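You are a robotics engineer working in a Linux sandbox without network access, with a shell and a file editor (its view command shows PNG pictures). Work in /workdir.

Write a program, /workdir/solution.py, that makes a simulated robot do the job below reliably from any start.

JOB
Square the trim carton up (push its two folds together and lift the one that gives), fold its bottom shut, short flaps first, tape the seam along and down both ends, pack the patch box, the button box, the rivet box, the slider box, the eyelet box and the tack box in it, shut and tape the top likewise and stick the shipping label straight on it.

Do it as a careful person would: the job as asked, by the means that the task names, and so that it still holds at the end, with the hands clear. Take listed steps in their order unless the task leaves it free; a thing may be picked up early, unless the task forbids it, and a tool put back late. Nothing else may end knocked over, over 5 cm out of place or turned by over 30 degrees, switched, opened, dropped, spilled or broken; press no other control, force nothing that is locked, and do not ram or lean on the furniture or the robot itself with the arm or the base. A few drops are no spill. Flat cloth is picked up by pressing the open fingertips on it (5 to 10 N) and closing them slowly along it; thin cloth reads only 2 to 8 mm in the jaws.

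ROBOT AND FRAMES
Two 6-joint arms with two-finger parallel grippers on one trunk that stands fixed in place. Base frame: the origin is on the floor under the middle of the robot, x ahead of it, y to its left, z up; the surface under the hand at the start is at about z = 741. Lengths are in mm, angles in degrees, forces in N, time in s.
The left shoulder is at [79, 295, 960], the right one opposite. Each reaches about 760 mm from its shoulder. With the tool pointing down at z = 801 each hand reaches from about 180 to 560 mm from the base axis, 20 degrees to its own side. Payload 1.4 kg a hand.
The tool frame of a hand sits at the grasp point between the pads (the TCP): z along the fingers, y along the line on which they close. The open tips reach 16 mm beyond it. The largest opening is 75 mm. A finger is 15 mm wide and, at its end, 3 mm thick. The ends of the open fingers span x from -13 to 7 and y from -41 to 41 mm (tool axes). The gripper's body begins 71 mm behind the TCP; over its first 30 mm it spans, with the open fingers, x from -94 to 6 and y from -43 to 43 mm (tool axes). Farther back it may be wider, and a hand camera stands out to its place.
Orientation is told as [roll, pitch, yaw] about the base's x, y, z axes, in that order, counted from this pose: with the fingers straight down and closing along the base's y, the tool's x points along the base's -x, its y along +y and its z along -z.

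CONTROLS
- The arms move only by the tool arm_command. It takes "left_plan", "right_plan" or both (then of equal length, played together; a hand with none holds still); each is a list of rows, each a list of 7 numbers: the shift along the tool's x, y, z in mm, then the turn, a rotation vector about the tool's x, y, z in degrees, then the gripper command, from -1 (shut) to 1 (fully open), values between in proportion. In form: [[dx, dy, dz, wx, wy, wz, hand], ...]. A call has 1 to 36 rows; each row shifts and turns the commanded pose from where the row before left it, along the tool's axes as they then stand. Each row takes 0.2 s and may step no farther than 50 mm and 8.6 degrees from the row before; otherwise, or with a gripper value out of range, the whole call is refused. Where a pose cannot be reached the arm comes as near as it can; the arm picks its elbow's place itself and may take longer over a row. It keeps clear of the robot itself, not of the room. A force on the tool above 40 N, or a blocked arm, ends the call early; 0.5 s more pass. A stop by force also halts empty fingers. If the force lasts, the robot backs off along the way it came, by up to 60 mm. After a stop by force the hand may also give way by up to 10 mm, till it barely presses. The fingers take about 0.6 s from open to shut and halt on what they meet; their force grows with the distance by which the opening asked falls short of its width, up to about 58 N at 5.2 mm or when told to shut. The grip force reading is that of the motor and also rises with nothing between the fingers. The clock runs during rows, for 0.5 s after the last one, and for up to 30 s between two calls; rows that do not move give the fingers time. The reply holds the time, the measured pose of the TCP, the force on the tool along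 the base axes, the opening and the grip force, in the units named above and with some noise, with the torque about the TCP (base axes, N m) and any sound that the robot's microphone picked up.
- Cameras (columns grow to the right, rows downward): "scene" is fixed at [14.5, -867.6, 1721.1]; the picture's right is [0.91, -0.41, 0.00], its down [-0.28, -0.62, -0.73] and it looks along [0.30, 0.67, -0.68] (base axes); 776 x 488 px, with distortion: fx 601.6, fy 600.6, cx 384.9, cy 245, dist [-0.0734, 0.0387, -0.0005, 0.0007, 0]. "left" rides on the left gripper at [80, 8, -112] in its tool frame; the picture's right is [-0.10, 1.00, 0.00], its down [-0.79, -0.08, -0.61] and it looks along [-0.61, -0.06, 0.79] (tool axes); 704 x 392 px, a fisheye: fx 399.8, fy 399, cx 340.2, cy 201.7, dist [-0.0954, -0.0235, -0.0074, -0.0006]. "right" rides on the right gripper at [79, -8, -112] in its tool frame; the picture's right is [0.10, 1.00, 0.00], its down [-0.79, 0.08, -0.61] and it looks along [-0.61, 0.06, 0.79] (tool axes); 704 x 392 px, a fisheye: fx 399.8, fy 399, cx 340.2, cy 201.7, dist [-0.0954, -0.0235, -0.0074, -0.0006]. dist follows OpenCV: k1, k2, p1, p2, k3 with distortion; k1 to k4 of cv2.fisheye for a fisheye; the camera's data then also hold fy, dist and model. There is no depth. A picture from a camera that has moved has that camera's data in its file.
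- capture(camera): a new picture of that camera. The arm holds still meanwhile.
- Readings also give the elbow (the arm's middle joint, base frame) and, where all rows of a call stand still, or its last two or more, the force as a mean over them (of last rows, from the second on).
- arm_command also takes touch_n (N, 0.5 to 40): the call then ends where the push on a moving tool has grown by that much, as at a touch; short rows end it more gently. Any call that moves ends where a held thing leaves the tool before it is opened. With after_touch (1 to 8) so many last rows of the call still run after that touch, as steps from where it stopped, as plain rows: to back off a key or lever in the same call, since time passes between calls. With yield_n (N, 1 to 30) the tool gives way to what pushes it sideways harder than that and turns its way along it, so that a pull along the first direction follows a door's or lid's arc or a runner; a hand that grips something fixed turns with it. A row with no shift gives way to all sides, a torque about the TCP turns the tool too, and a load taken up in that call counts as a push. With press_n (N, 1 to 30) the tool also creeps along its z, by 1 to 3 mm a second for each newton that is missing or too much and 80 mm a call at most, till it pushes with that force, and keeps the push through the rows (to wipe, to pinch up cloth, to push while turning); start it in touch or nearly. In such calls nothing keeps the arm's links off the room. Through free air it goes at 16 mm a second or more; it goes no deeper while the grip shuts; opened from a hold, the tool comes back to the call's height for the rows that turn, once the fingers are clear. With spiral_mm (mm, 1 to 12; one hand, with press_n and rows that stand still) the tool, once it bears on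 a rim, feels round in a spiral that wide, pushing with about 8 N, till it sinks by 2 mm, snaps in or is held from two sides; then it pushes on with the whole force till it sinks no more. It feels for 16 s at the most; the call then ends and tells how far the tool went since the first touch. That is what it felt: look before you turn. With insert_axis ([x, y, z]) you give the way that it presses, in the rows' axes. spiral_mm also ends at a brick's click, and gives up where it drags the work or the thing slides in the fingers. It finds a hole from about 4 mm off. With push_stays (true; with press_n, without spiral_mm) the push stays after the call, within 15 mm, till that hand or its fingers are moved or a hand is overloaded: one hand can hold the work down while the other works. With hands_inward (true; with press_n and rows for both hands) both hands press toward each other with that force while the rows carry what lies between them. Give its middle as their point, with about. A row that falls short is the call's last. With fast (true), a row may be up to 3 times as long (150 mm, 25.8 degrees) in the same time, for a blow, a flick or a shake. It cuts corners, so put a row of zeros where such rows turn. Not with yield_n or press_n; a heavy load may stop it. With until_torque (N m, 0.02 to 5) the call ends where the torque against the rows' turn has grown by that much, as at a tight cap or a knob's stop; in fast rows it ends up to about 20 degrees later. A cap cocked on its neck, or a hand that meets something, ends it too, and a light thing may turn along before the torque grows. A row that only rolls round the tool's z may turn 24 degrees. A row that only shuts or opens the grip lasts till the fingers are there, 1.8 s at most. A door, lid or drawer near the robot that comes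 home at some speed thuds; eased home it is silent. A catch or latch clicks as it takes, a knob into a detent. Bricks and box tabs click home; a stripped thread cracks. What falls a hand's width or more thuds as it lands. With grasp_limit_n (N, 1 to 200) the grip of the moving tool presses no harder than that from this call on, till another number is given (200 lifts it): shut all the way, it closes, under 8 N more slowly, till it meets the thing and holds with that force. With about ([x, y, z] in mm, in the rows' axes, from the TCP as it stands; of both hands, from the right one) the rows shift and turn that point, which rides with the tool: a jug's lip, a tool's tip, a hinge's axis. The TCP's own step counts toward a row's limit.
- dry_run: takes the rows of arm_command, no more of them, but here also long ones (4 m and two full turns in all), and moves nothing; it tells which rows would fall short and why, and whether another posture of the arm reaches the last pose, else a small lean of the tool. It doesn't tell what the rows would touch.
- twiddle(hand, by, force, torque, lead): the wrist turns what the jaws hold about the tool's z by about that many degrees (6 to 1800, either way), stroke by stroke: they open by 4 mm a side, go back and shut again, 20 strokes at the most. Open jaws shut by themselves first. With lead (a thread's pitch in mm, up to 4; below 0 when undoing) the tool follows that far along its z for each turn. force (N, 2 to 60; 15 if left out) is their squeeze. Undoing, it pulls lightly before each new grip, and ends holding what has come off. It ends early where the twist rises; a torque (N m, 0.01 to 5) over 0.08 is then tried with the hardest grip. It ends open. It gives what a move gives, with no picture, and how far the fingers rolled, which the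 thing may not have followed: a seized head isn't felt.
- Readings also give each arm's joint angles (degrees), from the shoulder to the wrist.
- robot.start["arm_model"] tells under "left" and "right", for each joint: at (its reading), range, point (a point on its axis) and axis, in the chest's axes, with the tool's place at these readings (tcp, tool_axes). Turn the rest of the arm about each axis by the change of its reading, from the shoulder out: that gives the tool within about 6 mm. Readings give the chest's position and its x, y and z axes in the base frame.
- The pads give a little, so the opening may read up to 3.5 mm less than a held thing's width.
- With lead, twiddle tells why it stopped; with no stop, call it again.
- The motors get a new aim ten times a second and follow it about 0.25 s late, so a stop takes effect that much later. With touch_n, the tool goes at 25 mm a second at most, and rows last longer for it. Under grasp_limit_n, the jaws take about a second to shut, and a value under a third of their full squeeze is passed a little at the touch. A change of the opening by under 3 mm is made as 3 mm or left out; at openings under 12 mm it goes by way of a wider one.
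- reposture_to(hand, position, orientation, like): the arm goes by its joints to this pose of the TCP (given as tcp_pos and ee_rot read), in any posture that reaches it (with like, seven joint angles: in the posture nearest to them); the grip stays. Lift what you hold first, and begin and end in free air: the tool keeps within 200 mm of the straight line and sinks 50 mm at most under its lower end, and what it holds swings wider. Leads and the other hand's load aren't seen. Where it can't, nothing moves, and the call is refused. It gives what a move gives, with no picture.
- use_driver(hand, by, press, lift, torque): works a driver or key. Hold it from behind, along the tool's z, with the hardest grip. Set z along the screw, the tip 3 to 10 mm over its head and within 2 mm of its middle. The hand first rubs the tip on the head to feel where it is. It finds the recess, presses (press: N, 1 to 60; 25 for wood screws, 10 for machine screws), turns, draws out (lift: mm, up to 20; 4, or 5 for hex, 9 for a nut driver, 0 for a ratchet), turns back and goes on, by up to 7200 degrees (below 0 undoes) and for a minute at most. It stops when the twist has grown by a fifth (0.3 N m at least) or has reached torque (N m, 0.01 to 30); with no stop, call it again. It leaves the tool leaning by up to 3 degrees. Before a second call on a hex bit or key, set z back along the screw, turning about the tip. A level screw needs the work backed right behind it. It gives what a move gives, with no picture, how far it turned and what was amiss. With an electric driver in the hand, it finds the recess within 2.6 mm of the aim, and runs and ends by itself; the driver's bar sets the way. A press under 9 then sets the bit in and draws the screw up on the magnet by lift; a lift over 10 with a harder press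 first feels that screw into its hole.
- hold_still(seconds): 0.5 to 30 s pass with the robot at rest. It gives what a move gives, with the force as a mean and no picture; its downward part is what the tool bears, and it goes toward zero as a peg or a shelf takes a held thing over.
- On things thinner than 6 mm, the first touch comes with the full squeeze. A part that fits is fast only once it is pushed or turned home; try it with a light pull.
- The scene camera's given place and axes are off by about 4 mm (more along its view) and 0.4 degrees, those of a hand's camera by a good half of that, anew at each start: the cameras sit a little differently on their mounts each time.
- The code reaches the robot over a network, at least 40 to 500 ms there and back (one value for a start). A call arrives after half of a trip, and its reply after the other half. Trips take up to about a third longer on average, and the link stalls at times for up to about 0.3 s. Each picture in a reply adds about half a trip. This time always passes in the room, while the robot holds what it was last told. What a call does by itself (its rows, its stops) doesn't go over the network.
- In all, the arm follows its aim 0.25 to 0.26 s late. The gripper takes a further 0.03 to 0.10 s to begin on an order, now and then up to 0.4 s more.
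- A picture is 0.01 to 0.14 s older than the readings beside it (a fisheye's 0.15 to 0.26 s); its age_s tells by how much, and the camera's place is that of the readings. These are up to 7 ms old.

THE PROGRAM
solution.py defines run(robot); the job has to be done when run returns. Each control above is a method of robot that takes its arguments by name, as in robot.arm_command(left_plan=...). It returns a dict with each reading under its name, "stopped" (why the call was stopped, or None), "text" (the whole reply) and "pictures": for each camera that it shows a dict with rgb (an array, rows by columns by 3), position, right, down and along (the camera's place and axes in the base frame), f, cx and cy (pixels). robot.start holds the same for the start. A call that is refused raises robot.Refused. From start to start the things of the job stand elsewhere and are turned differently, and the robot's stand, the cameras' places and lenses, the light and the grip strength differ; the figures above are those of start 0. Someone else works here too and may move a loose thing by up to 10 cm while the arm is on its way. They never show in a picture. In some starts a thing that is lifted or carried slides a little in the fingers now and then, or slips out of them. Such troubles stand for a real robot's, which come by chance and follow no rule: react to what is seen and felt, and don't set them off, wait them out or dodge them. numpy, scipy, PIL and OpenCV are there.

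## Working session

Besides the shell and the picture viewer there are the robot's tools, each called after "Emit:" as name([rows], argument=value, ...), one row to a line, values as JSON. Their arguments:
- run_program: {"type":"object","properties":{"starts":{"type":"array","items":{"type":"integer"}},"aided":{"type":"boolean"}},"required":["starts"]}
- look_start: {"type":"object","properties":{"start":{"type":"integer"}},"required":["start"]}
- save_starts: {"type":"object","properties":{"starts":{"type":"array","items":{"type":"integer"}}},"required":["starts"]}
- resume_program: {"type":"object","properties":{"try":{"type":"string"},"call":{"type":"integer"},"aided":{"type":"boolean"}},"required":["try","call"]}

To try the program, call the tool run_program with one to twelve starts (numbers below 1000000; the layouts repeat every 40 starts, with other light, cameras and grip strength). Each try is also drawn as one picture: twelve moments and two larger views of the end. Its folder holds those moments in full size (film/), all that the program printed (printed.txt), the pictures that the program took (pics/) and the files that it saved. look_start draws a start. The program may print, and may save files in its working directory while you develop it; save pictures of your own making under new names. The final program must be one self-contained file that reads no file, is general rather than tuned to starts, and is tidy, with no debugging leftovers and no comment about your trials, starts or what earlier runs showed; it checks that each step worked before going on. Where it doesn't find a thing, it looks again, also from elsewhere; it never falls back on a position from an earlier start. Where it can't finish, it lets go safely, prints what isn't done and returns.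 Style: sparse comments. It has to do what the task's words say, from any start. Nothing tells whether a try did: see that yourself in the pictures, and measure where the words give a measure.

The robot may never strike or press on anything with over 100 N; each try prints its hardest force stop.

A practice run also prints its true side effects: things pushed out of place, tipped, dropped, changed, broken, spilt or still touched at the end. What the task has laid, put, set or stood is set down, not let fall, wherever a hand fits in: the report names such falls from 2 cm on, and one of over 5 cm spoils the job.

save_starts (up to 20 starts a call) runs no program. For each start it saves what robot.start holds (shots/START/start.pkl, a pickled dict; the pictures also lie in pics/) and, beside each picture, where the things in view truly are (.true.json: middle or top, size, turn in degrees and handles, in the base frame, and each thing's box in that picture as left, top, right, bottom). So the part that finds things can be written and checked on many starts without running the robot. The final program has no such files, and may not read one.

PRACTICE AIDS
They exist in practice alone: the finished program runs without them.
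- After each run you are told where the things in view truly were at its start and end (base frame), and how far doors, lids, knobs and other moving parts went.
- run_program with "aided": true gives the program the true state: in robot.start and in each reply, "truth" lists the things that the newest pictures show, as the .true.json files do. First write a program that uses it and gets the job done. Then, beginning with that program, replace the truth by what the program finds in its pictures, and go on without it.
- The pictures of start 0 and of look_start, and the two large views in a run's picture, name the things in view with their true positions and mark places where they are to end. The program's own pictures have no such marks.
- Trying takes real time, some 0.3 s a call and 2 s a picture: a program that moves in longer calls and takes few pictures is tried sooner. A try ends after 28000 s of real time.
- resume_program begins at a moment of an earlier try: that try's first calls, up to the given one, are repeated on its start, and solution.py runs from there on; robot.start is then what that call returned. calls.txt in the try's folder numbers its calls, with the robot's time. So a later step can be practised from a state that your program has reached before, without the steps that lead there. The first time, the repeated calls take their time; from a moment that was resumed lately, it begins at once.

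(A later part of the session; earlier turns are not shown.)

```bash
cd /workdir && cat src/h_boxes.py src/z_run.py devlib.py t1.py t2.py; ls runs | tail -30
```

```text
    # ------------------------------------------------------------ the boxes

    def packing_grip(self, box):
        return self.arms.easiest("left", [(how, approach(box_grip(box, *how))) for how in ((1, 1, 0, 0, -10), (1, -1, 0, 0, -10))])

    def look_for(self, name):
        """Lets go, and looks the table over till a box is found."""
        arms = self.arms
        for s in SIDES:
            arms.load[s] = NO_LOAD
            if arms.point(s, TIP)[2] < TABLE + 90:
                arms.go(**{s: back(arms.cmd[s], 50, OPEN)})
        self.mind_boxes(name)
        self.park("right")
        for joints in SEARCH:
            arms.travel(left=V(*joints), grip=OPEN, still=2)
            box = find_box([arms.picture("left")], name)
            if box:
                self.boxes[name] = box
                return self.mind_boxes()
        raise Failed("the %s is not to be seen" % name)

    def pick(self, s, name, how):
        """Picks a box up; returns its pose in the hand."""
        arms, guess = self.arms, self.boxes[name]
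        self.mind_boxes()
        self.park(OTHER[s])
        arms.travel(grip=OPEN, still=2, **{s: back(box_grip(guess, *how), 85)})
        box = self.boxes[name] = fit_box([arms.picture(s)], name, guess)
        if norm(box[0] - guess[0]) > 12 or norm(rotvec(box[1] @ guess[1].T)) > 10:
            raise Lost("the %s has been moved" % name)
        self.mind_boxes(name)
        pose = box_grip(box, *how)
        arms.reach(s, back(pose, 30), 3, 20)
        arms.reach(s, pose)
        arms.jaws(s, SHUT, grasp_limit_n=14)
        width = arms.jaws(s, SHUT)
        if not -5 < width - 2 * box[2][how[0]] < 3 + abs(how[3]) / 3:
            raise Lost("the %s is not in the fingers" % name)
        centre, R = in_hand(arms.pose(s), box[0], box[1])
        held = centre * V(1, 0, 1), R
        arms.load[s] = np.array([[*held[0] + R @ ((box[2] - 14) * V(i, j, -1)), 16] for i in (1, -1) for j in (1, -1)])
        arms.go(step=20, **{s: raised(arms.cmd[s], 50)})
        note("picked %s %s w %.1f %.1f" % (name, how, width, arms.width(s)))
        return held

    def plan_shift(self, name, keep_free):
        """The hand, grip and goal that move a box to a free spot, best to one from which it can be packed; or None."""
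        arms, box = self.arms, self.boxes[name]
        self.mind_boxes(name)
        others = np.array([b[0][:2] for b in arms.room["boxes"]] + [(0, 0)])
        grips = [(axis, flip, lean, twist) for twist in (0, 15, -15, 30, -30) for lean in (0, 15, 25, 35, 42, 50)
                 for axis in (1, 0) for flip in (1, -1) if axis or not twist or BOXES[name][0] < 60]
        grips.sort(key=lambda how: 2 * (how[0] == 0 and BOXES[name][0] > 60) + (how[2] > 45))
        grid = [V(x, y) for x in range(270, 641, 20) for y in range(100, 561, 20)]
        grid = [p for p in grid if self.table.holds(p + V((1, 1), (1, -1), (-1, 1), (-1, -1)) * 38) and norm(p - box[0][:2]) > 30
                and distance([V(*p, TABLE + 15)], arms.room["carton"] + arms.room["leaflet"]) > 50]

        def merit(spot):
            return min(np.linalg.norm(others - spot, axis=1).min(), 100) - abs(norm(spot - V(60, 300)) - 370) / 6 - abs(spot[1] - 380) / 20

        for s in SIDES:
            spots = sorted((p for p in grid if (not keep_free(p) if s == "left" else norm(p - V(60, -300)) < 660)), key=merit)[:-40:-2]
            for how in grips:
                if arms.ease(s, approach(box_grip(box, *how)), 5) < 6:
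                    continue
                for spot in spots:
                    goals = [box_at(name, *spot, yaw) for yaw in range(0, 360, 15)]
                    rooms = [arms.ease(s, approach(box_grip(goal, *how), 70), 7) for goal in goals]
                    ranked = [(min(room, max(self.packing_grip(goal)[0], 7.5)), k) for k, (room, goal) in enumerate(zip(rooms, goals)) if room > 8]
                    if ranked:
                        note("shift %s %s %s from %s to %s room %.0f" % (name, s, how, box[0][:2], spot, max(ranked)[0]))
                        return s, how, goals[max(ranked)[1]]
        return None

    def shift_one(self, names, keep_free):
        """Moves the first of these boxes that can be moved; tells whether there was one."""
        for name in names:
            with self.arms.supposing(OPEN):
                plan = self.plan_shift(name, keep_free)
            if plan:
                try:
                    self.set_down(plan[0], name, self.pick(plan[0], name, plan[1]), plan[2])
                except Lost as e:
                    note("lost: %s" % e)
                    self.look_for(name)
                return True
        return False

    def neighbours(self, names):
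        return [other for other, box in self.boxes.items() if other not in names
                and min(norm(box[0] - self.boxes[name][0]) for name in names) < 150]

    def set_down(self, s, name, held, goal):
        arms = self.arms
        pose = holding(held, *goal[:2])
        arms.travel(**{s: raised(pose, 50)})
        arms.reach(s, raised(pose, -2), step=20)
        arms.jaws(s, OPEN)
        arms.load[s] = NO_LOAD
        arms.go(**{s: [back(arms.cmd[s], 70)] * 3})
        self.boxes[name] = fit_box([arms.picture(s)], name, goal)
        self.mind_boxes()

    def clear_work_area(self, must=True):
        for _ in range(14):
            names = sorted((name for name, box in self.boxes.items() if in_work_area(box[0])), key=lambda name: self.boxes[name][0][0])
            if not names or not self.shift_one(names + self.neighbours(names) * must, in_work_area):
                break
        self.mind_boxes()

    def make_room(self):
        self.clear_work_area(must=False)
        self.centre_flat_carton()
        self.clear_work_area()

    def pack(self, name):
        arms, carton = self.arms, self.carton
        for _ in range(4):
            self.mind_boxes(name)
            with arms.supposing(OPEN):
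                room, how = self.packing_grip(self.boxes[name])
            if room > 6 or not self.shift_one([name] + self.neighbours([name]), lambda spot: spot[1] < 250):
                break
        if room <= 6:
            raise Failed("the %s cannot be reached" % name)
        held = self.pick("left", name, how)
        side, height, roll = SLOTS[name]
        half, out = BOXES[name] / 2, np.sign(side)
        floor = V(*carton.centre[:2], TABLE + 4)

        def over_slot(up):
            tilt, R = turn(carton.seam, roll * out), carton.R
            R = R @ rz(180) if holding(held, floor, R)[1][:, 0] @ carton.seam < 0 else R
            return holding(held, floor + EZ * (height + up) + carton.across * side + tilt @ (carton.across * out * half[1] + EZ * half[2]), tilt @ R)

        way = [(floor + EZ * z - carton.seam * (10 + 100 * tip) + carton.across * 6,
                axes(-EZ - (carton.seam + carton.across * 0.6) * tip, carton.seam)) for z, tip in ((240, 0.25), (160, 0), (85 + height * 0.9, 0))]
        arms.travel(left=way[0])
        arms.go(left=way[1:], step=25)
        arms.reach("left", over_slot(40), 3, tolerance=2)
        arms.reach("left", over_slot(-1))
        arms.jaws("left", opening(2 * half[1] + 7))
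        arms.load["left"] = NO_LOAD
        arms.reach("left", back(over_slot(0), 28))
        arms.go(left=way[:0:-1], step=25)
        note("packed", self, cams=("left",))
        arms.go(left=way[0])
        del self.boxes[name]

    def pack_all(self):
        self.slide(V(392, 35), -15)
        for name in BOXES:
            for _ in range(4):
                try:
                    self.pack(name)
                    break
                except Lost as e:
                    note("lost: %s" % e)
                    self.look_for(name)
        self.watch()


def steps(job):
    return (("look the table over", job.survey), ("make room for the carton", job.make_room),
            ("square the carton up", job.square_up), ("stand it bottom up", job.stand_on_its_top),
            ("get the tape gun ready", job.ready_gun), ("fold the short bottom flaps", job.fold_short_flaps),
            ("fold the long bottom flaps", job.fold_long_flaps), ("tape the bottom", job.tape), ("turn the carton over", job.turn_over),
            ("pack the boxes", job.pack_all), ("fold the short top flaps", job.fold_short_flaps),
            ("fold the long top flaps", job.fold_long_flaps), ("tape the top", job.tape), ("put the tape gun back", job.return_gun))


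# ======== dev only
import json, pickle, base64, traceback, time as _time
np.set_printoptions(suppress=True, linewidth=200, precision=1)
_LOG = open("log.txt", "w")
_print = print
def print(*a):
    _print(*a, file=_LOG, flush=True)
def I(v):
    return ",".join("%d" % round(x) for x in np.ravel(v))
KNOWN = ("taken","stopped","text","pictures","truth","time_s","chest position","chest axes")
REC = None
def freeze(job):
    a = job.arms
    d = {k: (type(v).__name__, dict(vars(v))) if type(v).__name__ in ("Carton", "Table") else ("", v) for k, v in vars(job).items() if k != "arms"}
    return base64.b64encode(pickle.dumps((d, a.error, a.weight, a.load, a.room, a.slack))).decode()
def thaw(job, text):
    a = job.arms; fixed = {k: a.room[k] for k in ("fixed", "table")}
    d, a.error, a.weight, a.load, a.room, a.slack = pickle.loads(base64.b64decode(text)); a.room.update(fixed)
    for k, (cls, v) in d.items():
        if cls: o = object.__new__(globals()[cls]); o.__dict__.update(v); v = o
        setattr(job, k, v)
class Rec:
    def __init__(self, r):
        global REC; REC = self
        self._r, self.n, self.job = r, RESUME["n"] if RESUME else 0, None
        self.start, self.Refused = r.start, r.Refused
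        self.mock = hasattr(type(r), "mock"); self.heard = []
        self.f = open("state.txt", "w"); self.cur = {t["name"]: t for t in r.start.get("truth", [])}; self.truth = dict(self.cur)
        if RESUME: self.start.update({k: v for k, v in RESUME["last"].items() if k not in r.start})
        self.start.setdefault("arm_model", MODEL); self.start.setdefault("chest position", [0, 0, 960])
    def write(self, out={}, stopped=(), step=None):
        a = self.job.arms
        cmd = {s: [a.sent[s][0].tolist(), a.sent[s][1].tolist()] for s in SIDES}
        for s in stopped: cmd[s] = [out[s + "_tcp_pos"], rpy(*out[s + "_ee_rot"]).tolist()]
        last = {k: v for k, v in {**a.last, **out}.items() if k.startswith(SIDES) or k == "time_s"}
        if not self.mock: self.f.write(json.dumps({"n": self.n, "step": step, "cmd": cmd, "grip": a.grip, "last": last, "job": freeze(self.job)}) + "\n"); self.f.flush()
    def __getattr__(self, name):
        def call(**kw):
            out = getattr(self._r, name)(**kw); self.n += 1
            if name == "capture": self.cur = {t["name"]: t for t in out.get("truth", [])}; self.truth.update(self.cur)
            if out.get("stopped"): print("  STOP #%d" % self.n, out["stopped"][:150])
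            for k in out:
                if k not in KNOWN and not k.startswith("stop") and not k.startswith(SIDES) and out[k] != "rip": print("  KEY #%d" % self.n, k, str(out[k])[:200])
            self.write(out, [s for s in SIDES if out.get("stopped") and s + "_plan" in kw])
            return out
        return call
def mkjob(robot):
    r = Rec(robot); job = r.job = Job(r); a = job.arms
    if r.mock: robot.a, robot.rec = a, r
    if RESUME:
        a.sent = {s: (np.array(v[0]), np.array(v[1])) for s, v in RESUME["cmd"].items()}; a.grip = RESUME["grip"]
        if "job" in RESUME: thaw(job, RESUME["job"])
        else: a.error, a.weight, a.load, _ = pickle.loads(base64.b64decode(RESUME["mem"]))["_arms"]
        a.correct(a.error)
    return job
def play(job, first, last=99):
    for k, (what, step) in enumerate(steps(job)):
        if first <= k <= last:
            t = _time.time()
            try: step()
            except Exception as e:
                if REC.mock: raise
                print("FAILED #%d" % REC.n, repr(e), ">".join("%s:%d" % (f.name, f.lineno) for f in traceback.extract_tb(e.__traceback__)[1:])); job.arms.picture("scene"); return False
            REC.write(step=k)
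            print("== %d %s: call %d, t=%.0f (real %.0f)" % (k, what, REC.n, job.arms.last["time_s"], _time.time() - t))
    return True
_picture = Arms.picture
def picture(self, camera):
    cam = _picture(self, camera); cam.truth, cam.n = dict(REC.cur), REC.n; return cam
Arms.picture = picture
def keep(kind, views, *args):
    if REC.mock: return
    vs = [{**vars(v), "rgb": cv2.imencode(".png", v.rgb)[1]} for v in views]
    args = [("Carton", vars(x)) if isinstance(x, Carton) else x for x in args]
    pickle.dump((kind, [{k: x for k, x in v.items() if k in ("rgb","p","R","f","c","k","fish","h","w","side","joints","mount","robot","truth","n")} for v in vs], args), open("see_%03d_%s.pkl" % (REC.n, kind), "wb"))
def seen(views):
    return {n: t for v in views for n, t in v.truth.items()}
def note(text, job=None, *frame, roller=None, cams=(), clamp=None):
    if job and not REC.mock:
        a = job.arms; C = job.carton
        if frame:
            pivot, right = frame
            for s in SIDES: pt = TIP if s == "left" or a.grip[s] < 0 else Squaring.PUSHER; P = a.point(s, pt) - pivot; F = a.force(s, pt); text += " | %s u%d h%d F %d,%d" % (s[0], P @ right, P[2], F @ right, F[2])
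        if clamp:
            for s in SIDES: text += " | %s %s F %s" % (s[0], I(a.point(s, TIP)), I(a.force(s, TIP)))
        if roller is not None:
            text += " at %s F %s w %.1f" % (I((a.point("right", roller) - C.top()) @ C.R), I(a.force("right", roller) @ C.R), a.width("right"))
        for c in cams: keep("note", [a.picture(c)], text, C, job.gun_held)
        if SPY and not cams: a.picture("scene")
        if cams or SPY:
            K = true_carton(REC.cur, C); text += "  >" + (show(K) if K else "?")
            if text.startswith("packed"): text += "".join("\n     %s %s %s" % (n, I((V(*t["centre"]) - K.centre) @ K.R), t["tilt"]) for n, t in REC.cur.items() if n in BOXES and n not in job.boxes and K)
    print("#%d" % REC.n, text)
SPY = False
def true_carton(T, like):
    """The true carton, labelled as near as possible to the carton 'like'."""
    names = ("front", "left", "back", "right")
    g = [v["now"] if "back" not in k else 180 - v["now"] for k, v in T.items() if k.endswith("wall") and k.startswith("trim")]
    g = g[0] if g else 90
    d = V(-cos(g), sin(g), 0) * 86.5
    L = {"front": -d, "back": d, "left": V(-121.5, 0, 0), "right": V(121.5, 0, 0)}
    d = V(cos(g), sin(g), 0) * 86.5; L["front"], L["back"] = -d, d
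    A, B, W = [], [], []
    for n, t in T.items():
        k = n.split()
        if n == "trim carton": A.append(L["front"]); B.append(t["centre"])
        elif n.startswith("trim carton") and k[-1] == "wall": A.append(L[k[2]]); B.append(t["centre"])
        elif n.startswith("trim carton") and k[-1] == "flap":
            A.append(L[k[2]] + EZ * (50.5 if k[2] in ("front", "back") else 47) * (1 if k[3] == "top" else -1)); B.append(t["pivot"])
    if len(A) < 3: return None
    A, B = np.array(A, float), np.array(B, float)
    best = None
    for sx in (1, -1):
        A2 = A * V(sx, 1, 1)
        r, e = Rot.align_vectors(B - B.mean(0), A2 - A2.mean(0))
        if best is None or e < best[0] - 1 or (sx == HAND and e < best[0] + 1): best = (e, r.as_matrix(), A2, sx)
    e, R, A2, sx = best
    c = B.mean(0) - R @ A2.mean(0)
    S = max((np.diag(s) for s in ((1, 1, 1), (-1, -1, 1), (1, -1, -1), (-1, 1, -1))), key=lambda S: np.trace(like.R.T @ R @ S))
    g = g if sx == 1 else 180 - g
    out = Carton(c, R @ S, g if S[2, 2] > 0 else 180 - g, like.flaps)
    for i, o in enumerate((-EY, EX, EY, -EX)):
        o = S @ o
        nm = "front" if o[1] < -.5 else "back" if o[1] > .5 else "right" if o[0] * sx > 0 else "left"
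        for k, top in ((i, S[2, 2] > 0), (i + 4, S[2, 2] < 0)):
            t = T.get("trim carton %s %s flap" % (nm, "top" if top else "bottom"))
            if t: out.flaps[k] = t["now"]
    out.err = e
    return out
HAND = 1
def show(C):
    return "C %s yaw %.0f up %s sh %.0f fl %s|%s" % (I(C.centre), C.yaw, I(C.R[2] * 100), C.shear, I(C.flaps[:4]), I(C.flaps[4:]))

def level(C):
    up = np.argmax(np.abs(C.R[2])); axis = np.cross(C.R[:, up] * np.sign(C.R[2, up]), EZ)
    R = from_rotvec(np.degrees(axis)) @ C.R
    return Carton(C.centre, R, C.shear, C.flaps)
LAYOUT = dict(edge=[560,677,569,472,425,655,533,518,504,598,562,554,457,612,497,432,482,500,587,475], foot=[685,660,730,680,660,770,690,690,630,640,700,585,675,745,615,665,640,680,655,655],
  label=[(613,-339),(567,-272),(538,-352),(643,-463),(528,-514),(582,-309),(523,-462),(516,-414),(450,-415),(571,-299),(529,-416),(449,-405),(498,-456),(558,-303),(450,-465),(540,-513),(483,-465),(671,-459),(516,-362),(580,-399)])
class TrueTable:
    def __init__(self, views):
        T = seen(views); keep("survey", views)
        k = int(np.argmin(np.linalg.norm(V(*LAYOUT["label"]) - T["shipping label"]["centre"][:2], axis=1)))
        self.edge = LAYOUT["edge"][k] - 12
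        self.leaflet = [block((LAYOUT["foot"][k] + 100 + 28 * i, self.edge - 590, TABLE + 40 + 80 * i), (100, 220, 40)) for i in range(3)]
    def holds(self, P): return bool(P[:, 1].max() < self.edge and P[:, 0].min() > 235 and P[:, 1].min() > self.edge - 1330)
def true_fit_carton(views, guess):
    keep("carton", views, guess)
    C = guess if REC.mock else true_carton(seen(views), guess)
    if C is None: print("   carton not seen"); return guess
    if not REC.mock: print("   #%d" % REC.n, show(C), " off", I(C.centre - guess.centre), "%.0f" % (C.yaw - guess.yaw))
    return level(C)
def true_find_flat_carton(views):
    T = seen(views); t = T.get("trim carton") or {"centre": [415, -97, 743], "yaw": -113}; R = lying(t["yaw"] + 90)
    C = Carton((0, 0, 0), R, 2).rested(V(*t["centre"]) - R[:, 0] * SHORT, R)
    return C if REC.mock else level(true_carton(T, C))
def true_find_label(views):
    t = seen(views)["shipping label"]; return V(*t["centre"]), rz(wrap(t["yaw"] + 90, 180) + 180)
def true_find_gun(views, guess=None):
    T = seen(views); t = T.get("red tape gun")
    if t is None and guess: print("   gun not seen"); return guess
    if t is None: t = {"yaw": -5, "handles": [[T["shipping label"]["centre"][0] * 0.6 + 70, max(-670, T["shipping label"]["centre"][1] - 200), 769]]}
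    G = rz(t["yaw"]); out = V(*t["handles"][0]) + G @ V(65, 0, 0), G
    if not REC.mock: print("   gun", I(out[0]), t["yaw"], t.get("tilt"), guess and I(out[0] - guess[0]))
    return out
def true_fit_gun(views, guess):
    keep("gun", views, guess); return guess if REC.mock else true_find_gun(views, guess)
def true_find_box(views, name):
    t = seen(views).get(name)
    if len(views) == 1: keep("search", views, name); print("   search", name, t and (t["centre"], t["tilt"]))
    return t and box_at(name, *t["centre"][:2], t["yaw"])
def true_fit_box(views, name, guess):
    keep("box", views, name, guess); t = seen(views).get(name)
    if REC.mock or not t: return guess
    yaw = heading(guess[1][:, 0]); out = box_at(name, *t["centre"][:2], yaw + wrap(t["yaw"] - yaw, 180))
    print("   %s off %s %.0f tilt %s" % (name, I(out[0] - guess[0]), wrap(t["yaw"] - yaw, 180), t["tilt"])); return out
if STUBS:
    Table = TrueTable; Table.__name__ = "Table"
    for _n in "fit_carton find_flat_carton find_label find_gun fit_gun find_box fit_box".split(): globals()[_n] = globals()["true_" + _n]
MODEL = {'left': {'at': [14.68, 11.43, 0.0, 97.04, 71.39, 90.0, 14.83], 'range': [[-148.0, 173.0], [-88.0, 118.0], [0.0, 0.0], [2.0, 175.0], [-88.0, 88.0], [2.0, 178.0], [-118.0, 118.0]], 'point': [[60.0, 300.0, -40.9], [79.3, 294.9, 0.0], [79.3, 294.9, 0.0], [130.0, 281.6, 258.8], [373.1, 217.9, 238.0], [411.5, 207.9, 164.1], [373.4, 217.9, 128.7]], 'axis': [[0.0, 0.0, -1.0], [0.2535, 0.9673, 0.0], [0.0, 0.0, 0.0], [0.2535, 0.9673, 0.0], [0.2535, 0.9673, 0.0], [0.9673, -0.2535, 0.0024], [-0.0023, 0.0007, 1.0]], 'slides': [False, False, False, False, False, False, False], 'tcp': [329.7, 217.7, -2.4], 'tool_axes': [[-1.0, -0.0025, -0.0023], [-0.0025, 1.0, -0.0007], [0.0023, -0.0007, -1.0]]},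 'right': {'at': [44.82, 18.21, 0.0, 88.3, 73.09, 90.15, 44.75], 'range': [[-148.0, 173.0], [-88.0, 118.0], [0.0, 0.0], [2.0, 175.0], [-88.0, 88.0], [2.0, 178.0], [-118.0, 118.0]], 'point': [[60.0, -300.0, -40.9], [74.2, -285.9, 0.0], [74.2, -285.9, 0.0], [132.7, -227.7, 250.8], [311.4, -50.2, 238.7], [339.8, -22.0, 165.0], [312.0, -49.7, 129.4]], 'axis': [[0.0, 0.0, 1.0], [-0.7049, 0.7093, 0.0], [0.0, 0.0, 0.0], [-0.7049, 0.7093, 0.0], [-0.7049, 0.7093, 0.0], [-0.7093, -0.7049, -0.0071], [0.0069, 0.0031, -1.0]], 'slides': [False, False, False, False, False, False, False], 'tcp': [268.9, -49.3, -1.9], 'tool_axes': [[-1.0, -0.0012, -0.0069], [-0.0012, 1.0, 0.0031], [0.0069, 0.0031, -1.0]]}}
CAL = {7: {'left': [-0.17, -0.04, -0.04, 3.93, -2.53, 6.23, 18.86, 10.68, -0.77, -0.96, -2.91, -1.42, -0.02, -0.05, 0.01], 'right': [0.37, -0.13, 0.49, -2.89, 1.5, 2.14, -4.93, 2.52, 8.0, 0.22, -0.99, -1.1, -0.01, 0.21, 0.02]}, 0: {'left': [0.39, -0.18, 0.08, 1.65, 0.78, -1.22, 10.36, -0.88, 0.05, 1.8, 1.4, 0.62, 0.08, -0.03, -0.0], 'right': [-0.25, -0.31, 0.45, 2.87, -0.54, -3.35, 16.4, 1.17, 1.84, 3.49, -2.03, -3.09, 0.21, -0.13, 0.01]}, 3: {'left': [0.01, -0.2, 0.03, 1.8, -0.18, 1.53, 10.63, 1.57, 1.6, -0.51, -1.45, 3.03, 0.01, 0.17, 0.01], 'right': [0.01, 0.33, 0.35, 0.39, -0.08, 1.91, 8.74, -2.2, 8.93, 1.74, 0.23, -3.52, 0.07, 0.12, -0.01]}, 12: {'left': [-0.34, -0.18, -0.38, -5.17, -1.56, -2.31, -21.37, 1.66, 3.42, -0.27, 0.84, -2.52, 0.08, 0.22, -0.02], 'right': [0.46, -0.71, 1.07, 4.68, 1.31, 0.37, 25.62, 2.5, 4.3, -1.1, 0.17, 1.53, 0.07, -0.43, -0.0]}}
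def run(robot):
    play(mkjob(robot), 0)
def run(robot):
    global SPY
    job = mkjob(robot)
    for k in range(RESUME["step"] + 1 if RESUME else 0, 20):
        SPY = k in (5, 6, 7, 11, 12)
        if not play(job, k, k): return
052_start7
053_start7
054_start7
055_start7
056_start0
056_start3
057_start1
057_start18
057_start2
057_start3
057_start5
058_start0
058_start1
058_start18
058_start3
058_start5
058_start7
059_start0
059_start1
059_start10
059_start12
059_start18
059_start3
059_start5
059_start7
060_start0
060_start12
060_start5
060_start7
061_start12
```

```bash
cd /workdir && cat lg.sh; cat vw.py; cat mk.py; echo; W=170 ./lg.sh 060 0 "== 4" "== 7" | head -80; echo ------; cut -c1-170 runs/061_start12/log.txt | head -50
```

```text
#!/bin/bash
# lg.sh run start from-regex [to-regex]
sed -n "/$3/,/${4:-zzzz}/p" /workdir/runs/$1_start$2/log.txt | sed 's/ fl 0,0,0,0|0,0,0,0//' | cut -c1-${W:-150}
"""vw.py run cols scale [x0,y0,x1,y1 crop for scene] [indices]: montage of the run's pictures"""
import sys,glob,cv2,numpy as np
d=glob.glob('/workdir/runs/%03d_*'%int(sys.argv[1].split(':')[0]))
d=[x for x in d if ':' not in sys.argv[1] or x.endswith('start'+sys.argv[1].split(':')[1])][0]
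cols,sc=int(sys.argv[2]),float(sys.argv[3])
fs=sorted(glob.glob(d+'/pics/*.png'),key=lambda f:int(f.split('/')[-1].split('_')[0]))
crop=eval(sys.argv[4]) if len(sys.argv)>4 else None
if len(sys.argv)>5:
    sel=sys.argv[5]
    fs=[f for f in fs if sel in f] if sel.isalpha() else [fs[i] for i in eval('['+sel+']')]
ims=[]
for f in fs:
    i=cv2.imread(f); s=sc
    if crop and 'scene' in f: i=i[crop[1]:crop[3],crop[0]:crop[2]]
    elif crop: s=sc*(crop[2]-crop[0])/i.shape[1]
    i=cv2.resize((255*(i/255.)**.75).astype(np.uint8),None,fx=s,fy=s,interpolation=cv2.INTER_CUBIC if s>1 else cv2.INTER_AREA)
    cv2.putText(i,f.split('/')[-1][:-4],(4,14),0,0.45,(0,255,255),1); ims.append(i)
h=max(i.shape[0] for i in ims); w=max(i.shape[1] for i in ims)
ims=[np.pad(i,((0,h-i.shape[0]+2),(0,w-i.shape[1]+2),(0,0))) for i in ims]
while len(ims)%cols: ims.append(ims[0]*0)
cv2.imwrite('/workdir/tmp/m.png',np.vstack([np.hstack(ims[k:k+cols]) for k in range(0,len(ims),cols)]))
"""mk.py test.py [try call]: builds solution.py and runs it on the mock."""
import sys, json, os, glob, traceback, time
R = None
if len(sys.argv) > 2:
    d = glob.glob("/workdir/runs/%s*" % sys.argv[2])[0]
    key = ("step", int(sys.argv[3][1:])) if sys.argv[3][0] == "s" else ("n", int(sys.argv[3]))
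    R = [x for x in map(json.loads, open(d + "/state.txt")) if x.get(key[0]) == key[1]][-1]
    R.pop("truth", None); print("resume", d.split("/")[-1], R["n"]); os.environ.setdefault("S", str(int(d.split("start")[-1]) % 20))
src = "".join(open(f).read() for f in sorted(glob.glob("/workdir/src/*.py"))) + "\nRESUME = %r\nSTUBS = %r\n" % (R, not os.environ.get("SEE")) + open("devlib.py").read() + open(sys.argv[1]).read()
if not os.environ.get("DRY"): open("solution.py", "w").write(src)
if os.environ.get("NOMOCK"): compile(src, "s", "exec"); sys.exit()
os.makedirs("tmp/mock%s" % os.environ.get("S", ""), exist_ok=True); os.chdir("tmp/mock%s" % os.environ.get("S", ""))
open("built.py", "w").write(src)
M = {}
exec(compile(src, os.getcwd() + "/built.py", "exec"), M)
M["fit_errors"] = lambda kin, views: {s: M["np"].zeros(15) for s in M["SIDES"]}
if os.environ.get("SEE"): exec("Table = TrueTable\nfor _n in 'fit_carton find_flat_carton find_label find_gun fit_gun find_box fit_box'.split(): globals()[_n] = globals()['true_' + _n]", M)
ZONE = []
_bend = M["Arms"].bend
def bend(self, s, pose, force, point):
    out = _bend(self, s, pose, force, point); q = self.solve(s, *out[:2])
    if q is None or self.kin[s].margin(q) < 1.1: M["print"]("! #%d %s bent to a limit" % (M["REC"].n + 1, s))
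    return pose
M["Arms"].bend = bend
import numpy as np, pickle
class Mock:
    mock = True
    class Refused(Exception): pass
    def __init__(s):
        d = pickle.load(open("/workdir/shots/%s/start.pkl" % os.environ.get("S", "7"), "rb"))
        s.start = d; s.t = 0; s.held = {}
        s.kin = {h: M["Kin"](d["arm_model"][h], np.array(d["chest position"])) for h in M["SIDES"]}
        if R: d.update(R["last"])
        s.P = {h: (np.array(d[h + "_tcp_pos"], float), M["rpy"](*d[h + "_ee_rot"])) for h in M["SIDES"]}
        if R and R["cmd"]: s.P = {h: tuple(map(np.array, v)) for h, v in R["cmd"].items()}
        s.q = {h: s.kin[h].ik(*s.P[h], np.array(d[h + "_joint angles"])[M["Kin"].J])[0] for h in M["SIDES"]}
        s.m = dict(s.q)
        s.w = {h: d[h + "_grip_width"] for h in M["SIDES"]}
        d.update(s.reply())
    def reply(s):
        d = {"stopped": None, "time_s": s.t, "text": ""}
        for h in M["SIDES"]:
            p, Rm = s.kin[h].chain(s.m[h])[:2]
            d.update({h + "_tcp_pos": p.tolist(), h + "_ee_rot": M["to_rpy"](Rm).tolist(), h + "_force": [0,0,0], h + "_finger_force": 0, h + "_torque": [0,0,0], h + "_grip_width": s.w[h], h + "_joint angles": np.insert(s.q[h], 2, 0).tolist()})
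        return d
    def arm_command(s, left_plan=None, right_plan=None, **kw):
        plans = {h: r for h, r in (("left", left_plan), ("right", right_plan)) if r}
        low = {}; a = s.a
        def note(k, v, lim):
            if v < lim: low[k] = min(low.get(k, 99), round(v))
        for i in range(len(left_plan or right_plan)):
            for h, rows in plans.items():
                r = rows[i]
                assert np.linalg.norm(r[:3]) <= 50 and np.linalg.norm(r[3:6]) <= 8.6, r
                p, Rm = s.P[h]
                s.P[h] = p + Rm @ r[:3], Rm @ M["from_rotvec"](r[3:6]); s.w[h] = max(round(37.5 * (r[6] + 1)), s.held.get(h, 0))
                if r[6] > -1: s.held[h] = 0
                elif "grasp_limit_n" in kw:
                    near = [b for b in s.rec.job.boxes.values() if np.linalg.norm(b[0] - p) < 35]
                    s.held[h] = 2 * near[0][2][np.abs(Rm[:, 1] @ near[0][1]).argmax()] if near else 21.8 if h == "right" else 2.5
                s.q[h] = s.kin[h].ik(*s.P[h], s.q[h])[0]
                s.m[h] = np.clip(s.m[h], s.q[h] - M["SLACK"], s.q[h] + M["SLACK"])
                note(h[0] + ":joint", s.kin[h].margin(s.q[h]), 5)
            B = {h: a.spheres(h, a.true(h, s.m[h]) + a.droop(h, s.q[h])) for h in M["SIDES"]}
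            def lab(h, k):
                n = len(B[h][0]); nl = len(a.load[h]); nf = n - 15 - nl - 17
                return "finger" if k < nf else "body" if k < nf + 12 else "wrist" if k < nf + 14 else "cam" if k < nf + 17 else "load" if k < n - 15 else "arm"
            for h in plans:
                P, r = B[h]
                ZONE.extend((s.rec.n, *x[:2], t) for x, t in zip(P[:-2], r) if x[2] - t < 790)
                for g, boxes in a.room.items():
                    for j, (c, Rb, half) in enumerate(boxes):
                        d = np.linalg.norm(np.maximum(np.abs((P[:-2] - c) @ Rb) - half, 0), axis=1) - r[:-2]
                        for k in np.where(d < 8)[0]:
                            if (lab(h, k) not in ("finger", "load") or g != "carton" or d[k] < -9 and lab(h, k) == "load") and (lab(h, k), g) not in (("load", "table"), ("finger", "table")): note("%s:%s-%s%d" % (h[0], lab(h, k), g, j), d[k], 8)
                note(h[0] + ":self", (M["cdist"](P[:-13], P[-6:]) - r[:-13, None] - r[-6:]).min(), 15)
            d = M["cdist"](B["left"][0], B["right"][0]) - B["left"][1][:, None] - B["right"][1]
            i, j = np.unravel_index(d.argmin(), d.shape); note(lab("left", i) + "/" + lab("right", j), d.min(), 20)
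        if low: M["print"]("!", "#%d" % (s.rec.n + 1), " ".join("%s=%d" % kv for kv in low.items()))
        s.t += 0.2 * len(left_plan or right_plan) + 0.8
        return s.reply()
    def hold_still(s, seconds): return s.reply()
    def capture(s, camera): return {"pictures": s.start["pictures"], "truth": [t for c in ("scene", "left", "right") for t in json.load(open("/workdir/shots/%s/pics/000_%s.true.json" % (os.environ.get("S", "7"), c)))["things"]]}
t0 = time.time()
try:
    m = Mock(); M["run"](m); print("mock ok, %.0f s (cpu %.0f)" % (m.t, time.time() - t0))
except Exception:
    print("after call", m.rec.n, "".join(l for l in traceback.format_exc().splitlines(True)[-19:] if "^^" not in l and "~~" not in l).replace(os.getcwd(), ""))
np.save("zone.npy", np.array(ZONE))
print("".join(l for l in open("log.txt") if l.startswith(("!", "==")) or os.environ.get("V")))

== 4 get the tape gun ready: call 165, t=293 (real 31)
#167 fold 0 extra 1.1 0.0
#168 fold 15 extra 1.8 0.6
#169 fold 30 extra 1.4 1.4
#170 fold 45 extra 1.9 0.9
#171 fold 60 extra 0.5 1.3
#172 fold 75 extra 0.0 0.0
#173 fold 90 extra 0.0 0.0
#174 fold 105 extra 0.0 0.0
#175 fold 120 extra 0.0 0.0
#176 fold 135 extra 0.0 0.0
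#177 fold 146 extra 0.0 0.0
#178 fold 158 extra 0.0 0.0
   #182 C 376,-12,877 yaw -1 up 0,0,100 sh 88 fl 0,89,0,89|0,0,0,0  off 2,-1,0 -1
== 5 fold the short bottom flaps: call 182, t=317 (real 37)
   #193 C 402,-33,877 yaw 50 up 0,0,100 sh 88 fl 0,89,0,89|0,0,1,0  off -3,0,1 0
#196 fold 0 extra 0.0 1.5  >C 400,-36,877 yaw 50 up 0,0,100 sh 88 fl 1,89,0,89|0,0,1,0
#198 fold 10 extra 0.3 2.0  >C 400,-36,877 yaw 50 up 0,0,100 sh 88 fl 7,89,9,89|0,0,1,0
#200 fold 20 extra 1.3 2.9  >C 401,-35,877 yaw 50 up 0,0,100 sh 88 fl 14,89,19,89|0,0,0,0
#202 fold 30 extra 2.1 2.2  >C 398,-38,877 yaw 50 up 0,0,100 sh 88 fl 18,89,35,89|0,0,1,0
#204 fold 45 extra 2.2 2.5  >C 389,-50,877 yaw 49 up 0,0,100 sh 88 fl 18,89,65,89|0,0,1,0
#206 fold 60 extra 1.6 1.5  >C 382,-58,877 yaw 49 up 0,-1,100 sh 88 fl 11,90,88,90|0,0,10,0
#208 fold 75 extra 1.6 5.1  >C 385,-55,877 yaw 49 up 0,0,100 sh 88 fl 7,90,90,90|0,0,7,0
#210 fold 90 extra 3.5 4.6  >C 386,-54,877 yaw 49 up 0,0,100 sh 88 fl 7,90,90,90|0,0,6,0
   #214 C 397,-40,877 yaw 47 up 0,0,100 sh 88 fl 7,89,51,89|0,0,1,0  off -6,-7,0 -3
== 6 fold the long bottom flaps: call 214, t=357 (real 70)
   gun 352,-477,769 45.0 0 0,0,0
#222 gun w 21.8
#227 over the seam at -141,0,29 F 0,1,1 w 21.8  >C 393,-37,877 yaw 46 up 0,0,100 sh 88 fl 7,90,90,90|0,1,2,0
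#230 roll (-155, -50, -3) at -154,2,-52 F 0,0,0 w 21.8  >C 393,-38,877 yaw 46 up 0,0,100 sh 88 fl 7,90,90,90|0,1,2,0
#232 roll (-138, -50, -3, 2) at -131,4,-50 F 2,-1,-1 w 21.8  >C 393,-38,877 yaw 46 up 0,0,100 sh 88 fl 7,90,90,90|0,1,2,0
#234 roll (-136, -50, -3, 5) at -133,4,-51 F 5,-1,-1 w 21.8  >C 393,-38,877 yaw 46 up 0,0,100 sh 88 fl 7,90,90,90|0,1,2,0
#236 roll (-136, -30, -3, 5, 1) at -133,3,-32 F 5,-1,0 w 21.8  >C 393,-38,877 yaw 46 up 0,0,100 sh 88 fl 7,90,90,90|0,1,2,0
#238 roll (-136, -12, -2, 5, 1) at -134,-1,-16 F 4,0,1 w 21.8  >C 393,-38,877 yaw 46 up 0,0,100 sh 88 fl 7,90,90,90|0,1,2,0
#240 roll (-136, -6, -1, 1.5, 1) at -129,-6,-9 F 1,1,1 w 21.8  >C 393,-38,877 yaw 46 up 0,0,100 sh 88 fl 7,90,90,90|0,1,2,0
#242 roll (-135, 10, 1, 1, 0) at -119,0,3 F 0,2,1 w 21.8  >C 393,-38,877 yaw 46 up 0,0,100 sh 88 fl 7,90,90,90|0,1,2,0
#244 roll (-122, 13, 3, 1, -2) at -115,4,6 F 1,0,-1 w 21.8  >C 393,-38,877 yaw 46 up 0,0,100 sh 88 fl 7,90,90,90|0,1,2,0
#246 roll (-110, 12, 4, 1, -7) at -117,4,5 F 1,0,-6 w 21.8  >C 393,-38,877 yaw 46 up 0,0,100 sh 88 fl 7,90,90,90|-1,1,2,0
#248 roll (-80, 12, 6, 1, -8) at -119,4,5 F 3,0,-6 w 21.8  >C 393,-38,877 yaw 46 up 0,0,100 sh 88 fl 7,90,90,90|-1,1,3,0
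#250 roll (-45, 12, 7, 1, -9) at -120,7,6 F 5,1,-6 w 21.8  >C 392,-38,877 yaw 46 up 0,0,100 sh 88 fl 7,90,90,90|-1,1,3,0
#252 roll (-10, 12, 8, 1, -9) at -14,-6,9 F 1,0,-9 w 21.8  >C 392,-38,877 yaw 46 up 0,0,100 sh 88 fl 7,90,90,91|0,1,3,0
#255 roll (30, 12, 15, 1, -7) at 33,-5,8 F 1,0,-6 w 21.8  >C 390,-47,876 yaw 43 up 0,0,100 sh 88 fl -46,90,90,90|-10,0,1,0
#257 roll (65, 12, 24, 1, -7) at 70,1,8 F 0,-1,-7 w 21.8  >C 390,-47,876 yaw 43 up 0,0,100 sh 88 fl -46,90,90,90|-11,0,1,0
#259 roll (95, 12, 33, 1, -6) at 101,-5,8 F 0,0,-5 w 21.8  >C 390,-47,876 yaw 43 up 0,0,100 sh 88 fl -46,90,90,90|-11,0,1,0
  KEY #260 the left forearm leant on something, up to 6 N 
#261 roll (115, 12, 40, 1, -6) at 119,-1,8 F 0,-1,-6 w 21.8  >C 390,-47,876 yaw 43 up 0,0,100 sh 88 fl -46,90,90,90|-11,0,1,0
#263 roll (122, 12, 44, 0, -5) at 133,-2,1 F -1,-1,-3 w 21.8  >C 390,-50,876 yaw 43 up 0,1,100 sh 89 fl -46,90,54,90|-13,0,1,0
#265 roll (128, 9, 45, 0, -3) at 138,0,-5 F 0,0,0 w 21.8  >C 389,-50,876 yaw 43 up 0,1,100 sh 89 fl -46,89,53,89|-14,0,1,0
#267 roll (133, 0, 46, 0, -2) at 142,-4,-3 F -1,0,-1 w 21.8  >C 389,-50,876 yaw 43 up 0,1,100 sh 89 fl -46,89,53,89|-14,0,1,0
#269 roll (134, -6, 46, -2, -2) at 133,2,-5 F -1,0,-1 w 21.8  >C 389,-51,876 yaw 43 up 0,1,100 sh 89 fl -46,89,53,89|-14,0,1,0
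#271 roll (134, -6, 46, -6, -2) at 99,21,5 F -4,-1,-2 w 21.8  >C 394,-59,876 yaw 45 up 0,1,100 sh 92 fl -48,89,50,89|-14,0,1,0
#273 roll (134, -22, 46, -6, -2) at 99,8,3 F -6,-1,-5 w 21.8  >C 394,-60,876 yaw 45 up 0,1,100 sh 92 fl -48,89,55,89|-14,0,1,0
#275 roll (134, -38, 46, -6, -2) at 90,3,3 F -6,-1,-7 w 21.8  >C 394,-60,876 yaw 45 up 0,1,100 sh 92 fl -48,89,50,89|-14,1,1,0
#277 roll (134, -54, 46, -6, -2) at 58,18,-18 F 0,1,-3 w 21.8  >C 394,-60,876 yaw 45 up 0,1,100 sh 92 fl -48,115,44,89|-14,1,1,0
FAILED #277 Failed('a pose is out of reach') tape:1191>gun:1167>bend:353
------
#207 at the flaps  >C 374,-10,877 yaw 3 up 0,0,100 sh 84 fl 0,0,0,0|0,0,0,0
#209 fold 0 extra 0.9  >C 374,-10,877 yaw 3 up 0,0,100 sh 84 fl 0,0,0,0|0,0,0,0
#211 fold 15 extra 0.0  >C 400,-6,878 yaw 20 up 0,0,100 sh 67 fl 0,0,0,4|0,0,0,0
#213 fold 30 extra 0.0  >C 414,2,878 yaw 29 up 0,0,100 sh 60 fl 0,0,0,2|0,0,0,0
#215 fold 45 extra 0.0  >C 418,4,877 yaw 32 up 0,0,100 sh 58 fl 0,0,0,1|0,0,0,0
#217 fold 60 extra 0.0  >C 420,5,877 yaw 33 up 0,0,100 sh 58 fl 0,0,0,1|0,0,1,0
#219 fold 75 extra 0.0  >C 421,6,877 yaw 33 up 0,0,100 sh 59 fl 0,0,0,1|0,0,0,0
#221 fold 90 extra 0.0  >C 421,6,877 yaw 33 up 0,0,100 sh 60 fl 0,0,0,1|0,0,0,0
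#223 fold 105 extra 0.0  >C 422,7,877 yaw 33 up 0,0,100 sh 60 fl 0,0,0,1|0,0,0,0
#225 fold 120 extra 0.0  >C 422,6,877 yaw 33 up 0,0,100 sh 62 fl 0,0,0,1|0,0,0,0
#227 fold 135 extra 0.0  >C 422,6,877 yaw 33 up 0,0,100 sh 62 fl 0,0,0,1|0,0,0,0
#229 fold 146 extra 0.0  >C 422,6,877 yaw 33 up 0,0,100 sh 62 fl 0,0,0,1|0,0,0,0
#231 fold 158 extra 0.0  >C 422,6,877 yaw 33 up 0,0,100 sh 62 fl 0,0,0,1|0,0,0,0
#234 fold 0 extra 1.1  >C 422,6,877 yaw 33 up 0,0,100 sh 62 fl 0,0,0,1|0,0,0,0
#236 fold 15 extra 0.0  >C 412,-1,877 yaw 41 up 0,0,100 sh 54 fl 0,3,0,1|0,0,0,0
#238 fold 30 extra 0.0  >C 405,-8,877 yaw 45 up 0,0,100 sh 49 fl 0,2,0,1|0,0,0,0
#240 fold 45 extra 0.0  >C 401,-14,877 yaw 49 up 0,0,100 sh 46 fl 0,2,0,1|0,0,0,0
#242 fold 60 extra 0.0  >C 401,-19,877 yaw 50 up 0,0,100 sh 44 fl 0,2,0,1|0,0,0,0
#244 fold 75 extra 0.0  >C 401,-20,877 yaw 50 up 0,0,100 sh 44 fl 0,2,0,1|0,0,0,0
#246 fold 90 extra 0.0  >C 402,-19,877 yaw 50 up 0,0,100 sh 47 fl 0,1,0,1|0,0,0,0
#248 fold 105 extra 0.0  >C 402,-17,877 yaw 50 up 0,0,100 sh 48 fl 0,1,0,1|0,0,0,0
#250 fold 120 extra 0.0  >C 402,-17,877 yaw 50 up 0,0,100 sh 48 fl 0,1,0,1|0,0,0,0
#252 fold 135 extra 0.0  >C 402,-17,877 yaw 50 up 0,0,100 sh 48 fl 0,1,0,1|0,0,0,0
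#254 fold 146 extra 0.0  >C 402,-17,877 yaw 50 up 0,0,100 sh 48 fl 0,1,0,1|0,0,0,0
#256 fold 158 extra 0.0  >C 402,-16,877 yaw 49 up 0,0,100 sh 48 fl 0,1,0,1|0,0,0,0
   #261 C 454,-22,877 yaw 58 up 0,0,100 sh 63 fl 0,1,0,1|0,0,0,0  off 80,-13,0 55
== 5 fold the short bottom flaps: call 261, t=431 (real 98)
   #272 C 405,-55,877 yaw 49 up 0,0,100 sh 72 fl 0,0,0,1|0,0,2,0  off 0,10,1 -1
#274 at the flaps  >C 405,-55,877 yaw 49 up 0,0,100 sh 72 fl 0,0,0,1|0,0,2,0
#276 fold 0 extra 1.4  >C 403,-56,877 yaw 49 up 0,0,100 sh 72 fl 0,0,0,1|0,0,2,0
#278 fold 10 extra 2.5  >C 394,-47,877 yaw 47 up 0,0,100 sh 66 fl 0,0,4,1|0,0,2,0
#280 fold 20 extra 0.2  >C 381,-33,877 yaw 46 up 0,0,100 sh 51 fl 0,-1,4,1|0,0,2,0
#282 fold 30 extra 0.0  >C 381,-26,878 yaw 46 up 0,0,100 sh 46 fl 0,0,3,1|0,0,2,0
#284 fold 45 extra 0.0  >C 382,-20,877 yaw 46 up 0,0,100 sh 44 fl 0,0,2,1|0,0,2,0
#286 fold 60 extra 0.0  >C 385,-17,877 yaw 45 up 0,0,100 sh 44 fl 0,0,2,1|0,0,2,0
#288 fold 75 extra 0.4  >C 388,-12,877 yaw 45 up 0,0,100 sh 43 fl 0,0,2,1|1,0,2,0
#290 fold 90 extra 3.4  >C 392,-8,877 yaw 46 up 0,0,100 sh 41 fl 0,0,2,1|3,0,2,-1
#293 fold 0 extra 0.0  >C 395,-6,877 yaw 46 up 0,0,100 sh 41 fl 0,0,1,1|0,0,-5,0
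#295 fold 10 extra 0.0  >C 395,-12,877 yaw 46 up 0,0,100 sh 36 fl 3,0,1,-1|0,0,-6,0
#297 fold 20 extra 0.0  >C 394,-21,877 yaw 46 up 0,-1,100 sh 28 fl 3,-1,1,-2|0,0,2,0
#299 fold 30 extra 0.0  >C 391,-27,877 yaw 47 up 0,0,100 sh 22 fl 3,-1,1,-2|0,0,2,0
#301 fold 45 extra 0.0  >C 389,-33,877 yaw 48 up 0,0,100 sh 18 fl 3,-1,1,-2|0,0,2,0
#303 fold 60 extra 0.0  >C 388,-36,877 yaw 48 up 0,0,100 sh 16 fl 2,-1,1,-1|0,0,2,0
#305 fold 75 extra 0.0  >C 387,-37,877 yaw 48 up 0,0,100 sh 15 fl 2,-1,1,-1|0,0,2,0
#307 fold 90 extra 0.8  >C 386,-39,877 yaw 48 up 0,0,100 sh 14 fl 2,-1,1,-1|0,0,2,0
   #312 C 380,14,877 yaw 68 up 0,0,100 sh 63 fl 1,-1,1,1|0,0,2,0  off -25,69,0 19
== 6 fold the long bottom flaps: call 312, t=489 (real 111)
   gun 356,-457,769 54.0 1 0,0,0
#320 gun w 21.8
#325 over the seam at -142,1,40 F 0,-1,-1 w 21.8  >C 360,34,893 yaw 68 up -17,7,98 sh 62 fl 1,-1,90,1|0,0,0,0
```

```bash
cd /workdir && cat tmp/t.py; cat tmp/env.py; cat tmp/ed.py; cat tmp/lib.py | head -60
```

```text
exec(open('/workdir/tmp/env.py').read())
job=world(0); a=job.arms; job.boxes={}; job.mind_boxes(); a.room['gun']=gun_blocks(V(355,-475,769),rz(45))
for name,flaps,plan,place,yaw in (('short',(1,3),SHORT_FOLD,(380,0),0),('long',(0,2),LONG_FOLD,(405,-50),50)):
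  for fl in ([0]*8,[0]*4+[90]*4):
    C=Carton((0,0,0),upright(yaw),88,fl).rested(place,upright(yaw)); print(name,C.centre)
    for s,i in zip(SIDES,flaps):
        out=[]
        for tilt in (0,8,14,20,26,32,38,45):
            with a.supposing(OPEN,'carton'):
                e=[a.ease(s,[fingertip_on_flap(C,i,*r[:4],tilt,off)[0] for r in rows]) for rows,off in (([BRACE],28),([plan[0]],28),(plan,0),([(25,125,42,75)],0))]
            out.append('%d:%s'%(tilt,I(e)))
        print('  ',s,' '.join(out))
import sys,os
os.chdir('/workdir/tmp')
src="".join(open(f).read() for f in sorted(__import__('glob').glob("/workdir/src/*.py")))+"\nRESUME=None\nSTUBS=True\n"+open('/workdir/devlib.py').read()
exec(src); print=_print
import glob
class _R:
    mock=True; Refused=Exception
def truth(s):
    return {t['name']:t for c in ('scene','left','right') for t in json.load(open(f'/workdir/shots/{s}/pics/000_{c}.true.json'))['things']}
def world(s):
    r=_R(); r.start=pickle.load(open(f'/workdir/shots/{s}/start.pkl','rb')); job=Job(Rec(r)); v=_R(); v.truth=truth(s); views=[v]
    job.table=Table(views); job.expect(find_flat_carton(views)); job.label,job.gun=find_label(views),find_gun(views)
    job.boxes={n:find_box(views,n) for n in BOXES}; job.aside=float(np.clip(0.35*(job.label[0][1]+400),-10,45))
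    job.arms.room.update(feeder=[feeder_block(job.label)],gun=gun_blocks(*job.gun),leaflet=job.table.leaflet); job.mind_boxes(); return job
def save(f,ims,cols=None):
    if not isinstance(ims,list): ims=[ims]
    cols=cols or len(ims)
    ims=[np.dstack([i]*3) if i.ndim==2 else i for i in ims]
    h=max(i.shape[0] for i in ims); w=max(i.shape[1] for i in ims)
    ims=[np.pad(i,((0,h-i.shape[0]+2),(0,w-i.shape[1]+2),(0,0))) for i in ims]
    while len(ims)%cols: ims.append(ims[0]*0)
    cv2.imwrite(f,np.vstack([np.hstack(ims[k:k+cols]) for k in range(0,len(ims),cols)])[:,:,::-1])
def sub(f,a,b):
    f='/workdir/'+f; s=open(f).read(); assert s.count(a)==1,(f,a,s.count(a)); open(f,'w').write(s.replace(a,b))
def between(f,a,z,b):
    """replace from the start of a up to (not including) z"""
    f='/workdir/'+f; s=open(f).read(); assert s.count(a)==1,(f,a,s.count(a)); i=s.index(a); j=s.index(z,i+1) if z else len(s); open(f,'w').write(s[:i]+b+s[j:])
import glob,pickle,json,os,sys
src = "".join(open(f).read() for f in sorted(glob.glob("/workdir/src/*.py")))
exec(src)
np.set_printoptions(suppress=True, linewidth=200, precision=1)
def note(*a,**k): pass
def scene_cam(run, img=None):
    d=glob.glob('/workdir/runs/%s'%run)[0]; j=json.load(open(d+'/pics/000_scene.json'))
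    j=j.get('camera',j); j['rgb']=cv2.imread(img or d+'/pics/000_scene.png')[...,::-1].copy(); return Cam(j)
def edges_of(b):
    c,R,h=b; P=[c+R@(h*V(i,j,0)) for i,j in ((1,1),(1,-1),(-1,-1),(-1,1))]; return list(zip(P,P[1:]+P[:1]))
def draw(cam,img,segs,col=(0,255,255),sc=1):
    for a,b in segs:
        uv=(cam.project(np.linspace(a,b,12))+0.5)*sc-0.5; cv2.polylines(img,[np.round(uv*8).astype(np.int32)],False,col,1,cv2.LINE_AA,3)
    return img
```

```bash
cd /workdir && cat > tmp/t.py <<'EOF'
exec(open('/workdir/tmp/env.py').read())
job=world(0); a=job.arms; job.boxes={}; job.mind_boxes(); a.room['gun']=gun_blocks(V(355,-475,769),rz(45))
for name,flaps,place,yaw,tilts in (('short',(1,3),(380,0),0,(14,14)),('long',(0,2),(405,-50),50,(39,3))):
    C=Carton((0,0,0),upright(yaw),88,[0]*8).rested(place,upright(yaw)); print(name,C.centre)
    for s,i,tilt in zip(SIDES,flaps,tilts):
      for gap in (75,-75,0):
        for ang in (0,30):
          out=[]
          for lean in (0,10,20,30,40,50):
            with a.supposing(OPEN,'carton'):
                p=fingertip_on_flap(C,i,ang,68,lean,gap,tilt,20*(ang==0))[0]
                q=a.solve(s,*p[:2])
                e=a.ease(s,[p])
            out.append('%d:%s'%(lean,I(e)))
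          print('  ',s,gap,ang,' '.join(out))
EOF
python3 tmp/t.py
```

```text
   search patch box ([420.0, 376.0, 758.0], 0)
   search button box ([430.0, 225.0, 757.0], 0)
   search rivet box ([296.0, 271.0, 755.0], 0)
   search slider box ([338.0, 183.0, 755.0], 0)
   search eyelet box ([531.0, 209.0, 754.0], 0)
   search tack box ([624.0, 232.0, 754.0], 0)
short [380.    0.  876.5]
   left 75 0 0:15 10:21 20:26 30:31 40:36 50:37
   left 75 30 0:15 10:23 20:30 30:37 40:45 50:40
   left -75 0 0:12 10:17 20:23 30:28 40:33 50:38
   left -75 30 0:9 10:17 20:25 30:33 40:40 50:44
   left 0 0 0:14 10:19 20:24 30:29 40:35 50:38
   left 0 30 0:12 10:20 20:28 30:35 40:43 50:42
   right 75 0 0:15 10:21 20:27 30:33 40:40 50:38
   right 75 30 0:14 10:23 20:31 30:40 40:48 50:42
   right -75 0 0:11 10:18 20:24 30:30 40:36 50:42
   right -75 30 0:8 10:17 20:26 30:34 40:43 50:46
   right 0 0 0:13 10:20 20:26 30:32 40:38 50:40
   right 0 30 0:12 10:21 20:29 30:37 40:46 50:44
long [405.  -50.  876.5]
   left 75 0 0:42 10:40 20:40 30:40 40:40 50:31
   left 75 30 0:45 10:46 20:47 30:50 40:43 50:34
   left -75 0 0:44 10:42 20:41 30:40 40:41 50:34
   left -75 30 0:46 10:45 20:46 30:48 40:47 50:38
   left 0 0 0:43 10:41 20:41 30:41 40:41 50:32
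   left 0 30 0:46 10:46 20:47 30:49 40:45 50:36
   right 75 0 0:4 10:15 20:27 30:38 40:40 50:30
   right 75 30 0:3 10:17 20:30 30:44 40:44 50:34
   right -75 0 0:0 10:11 20:23 30:34 40:46 50:46
   right -75 30 0:-6 10:9 20:23 30:37 40:48 50:46
   right 0 0 0:2 10:14 20:25 30:37 40:48 50:38
   right 0 30 0:0 10:14 20:27 30:41 40:50 50:42
```

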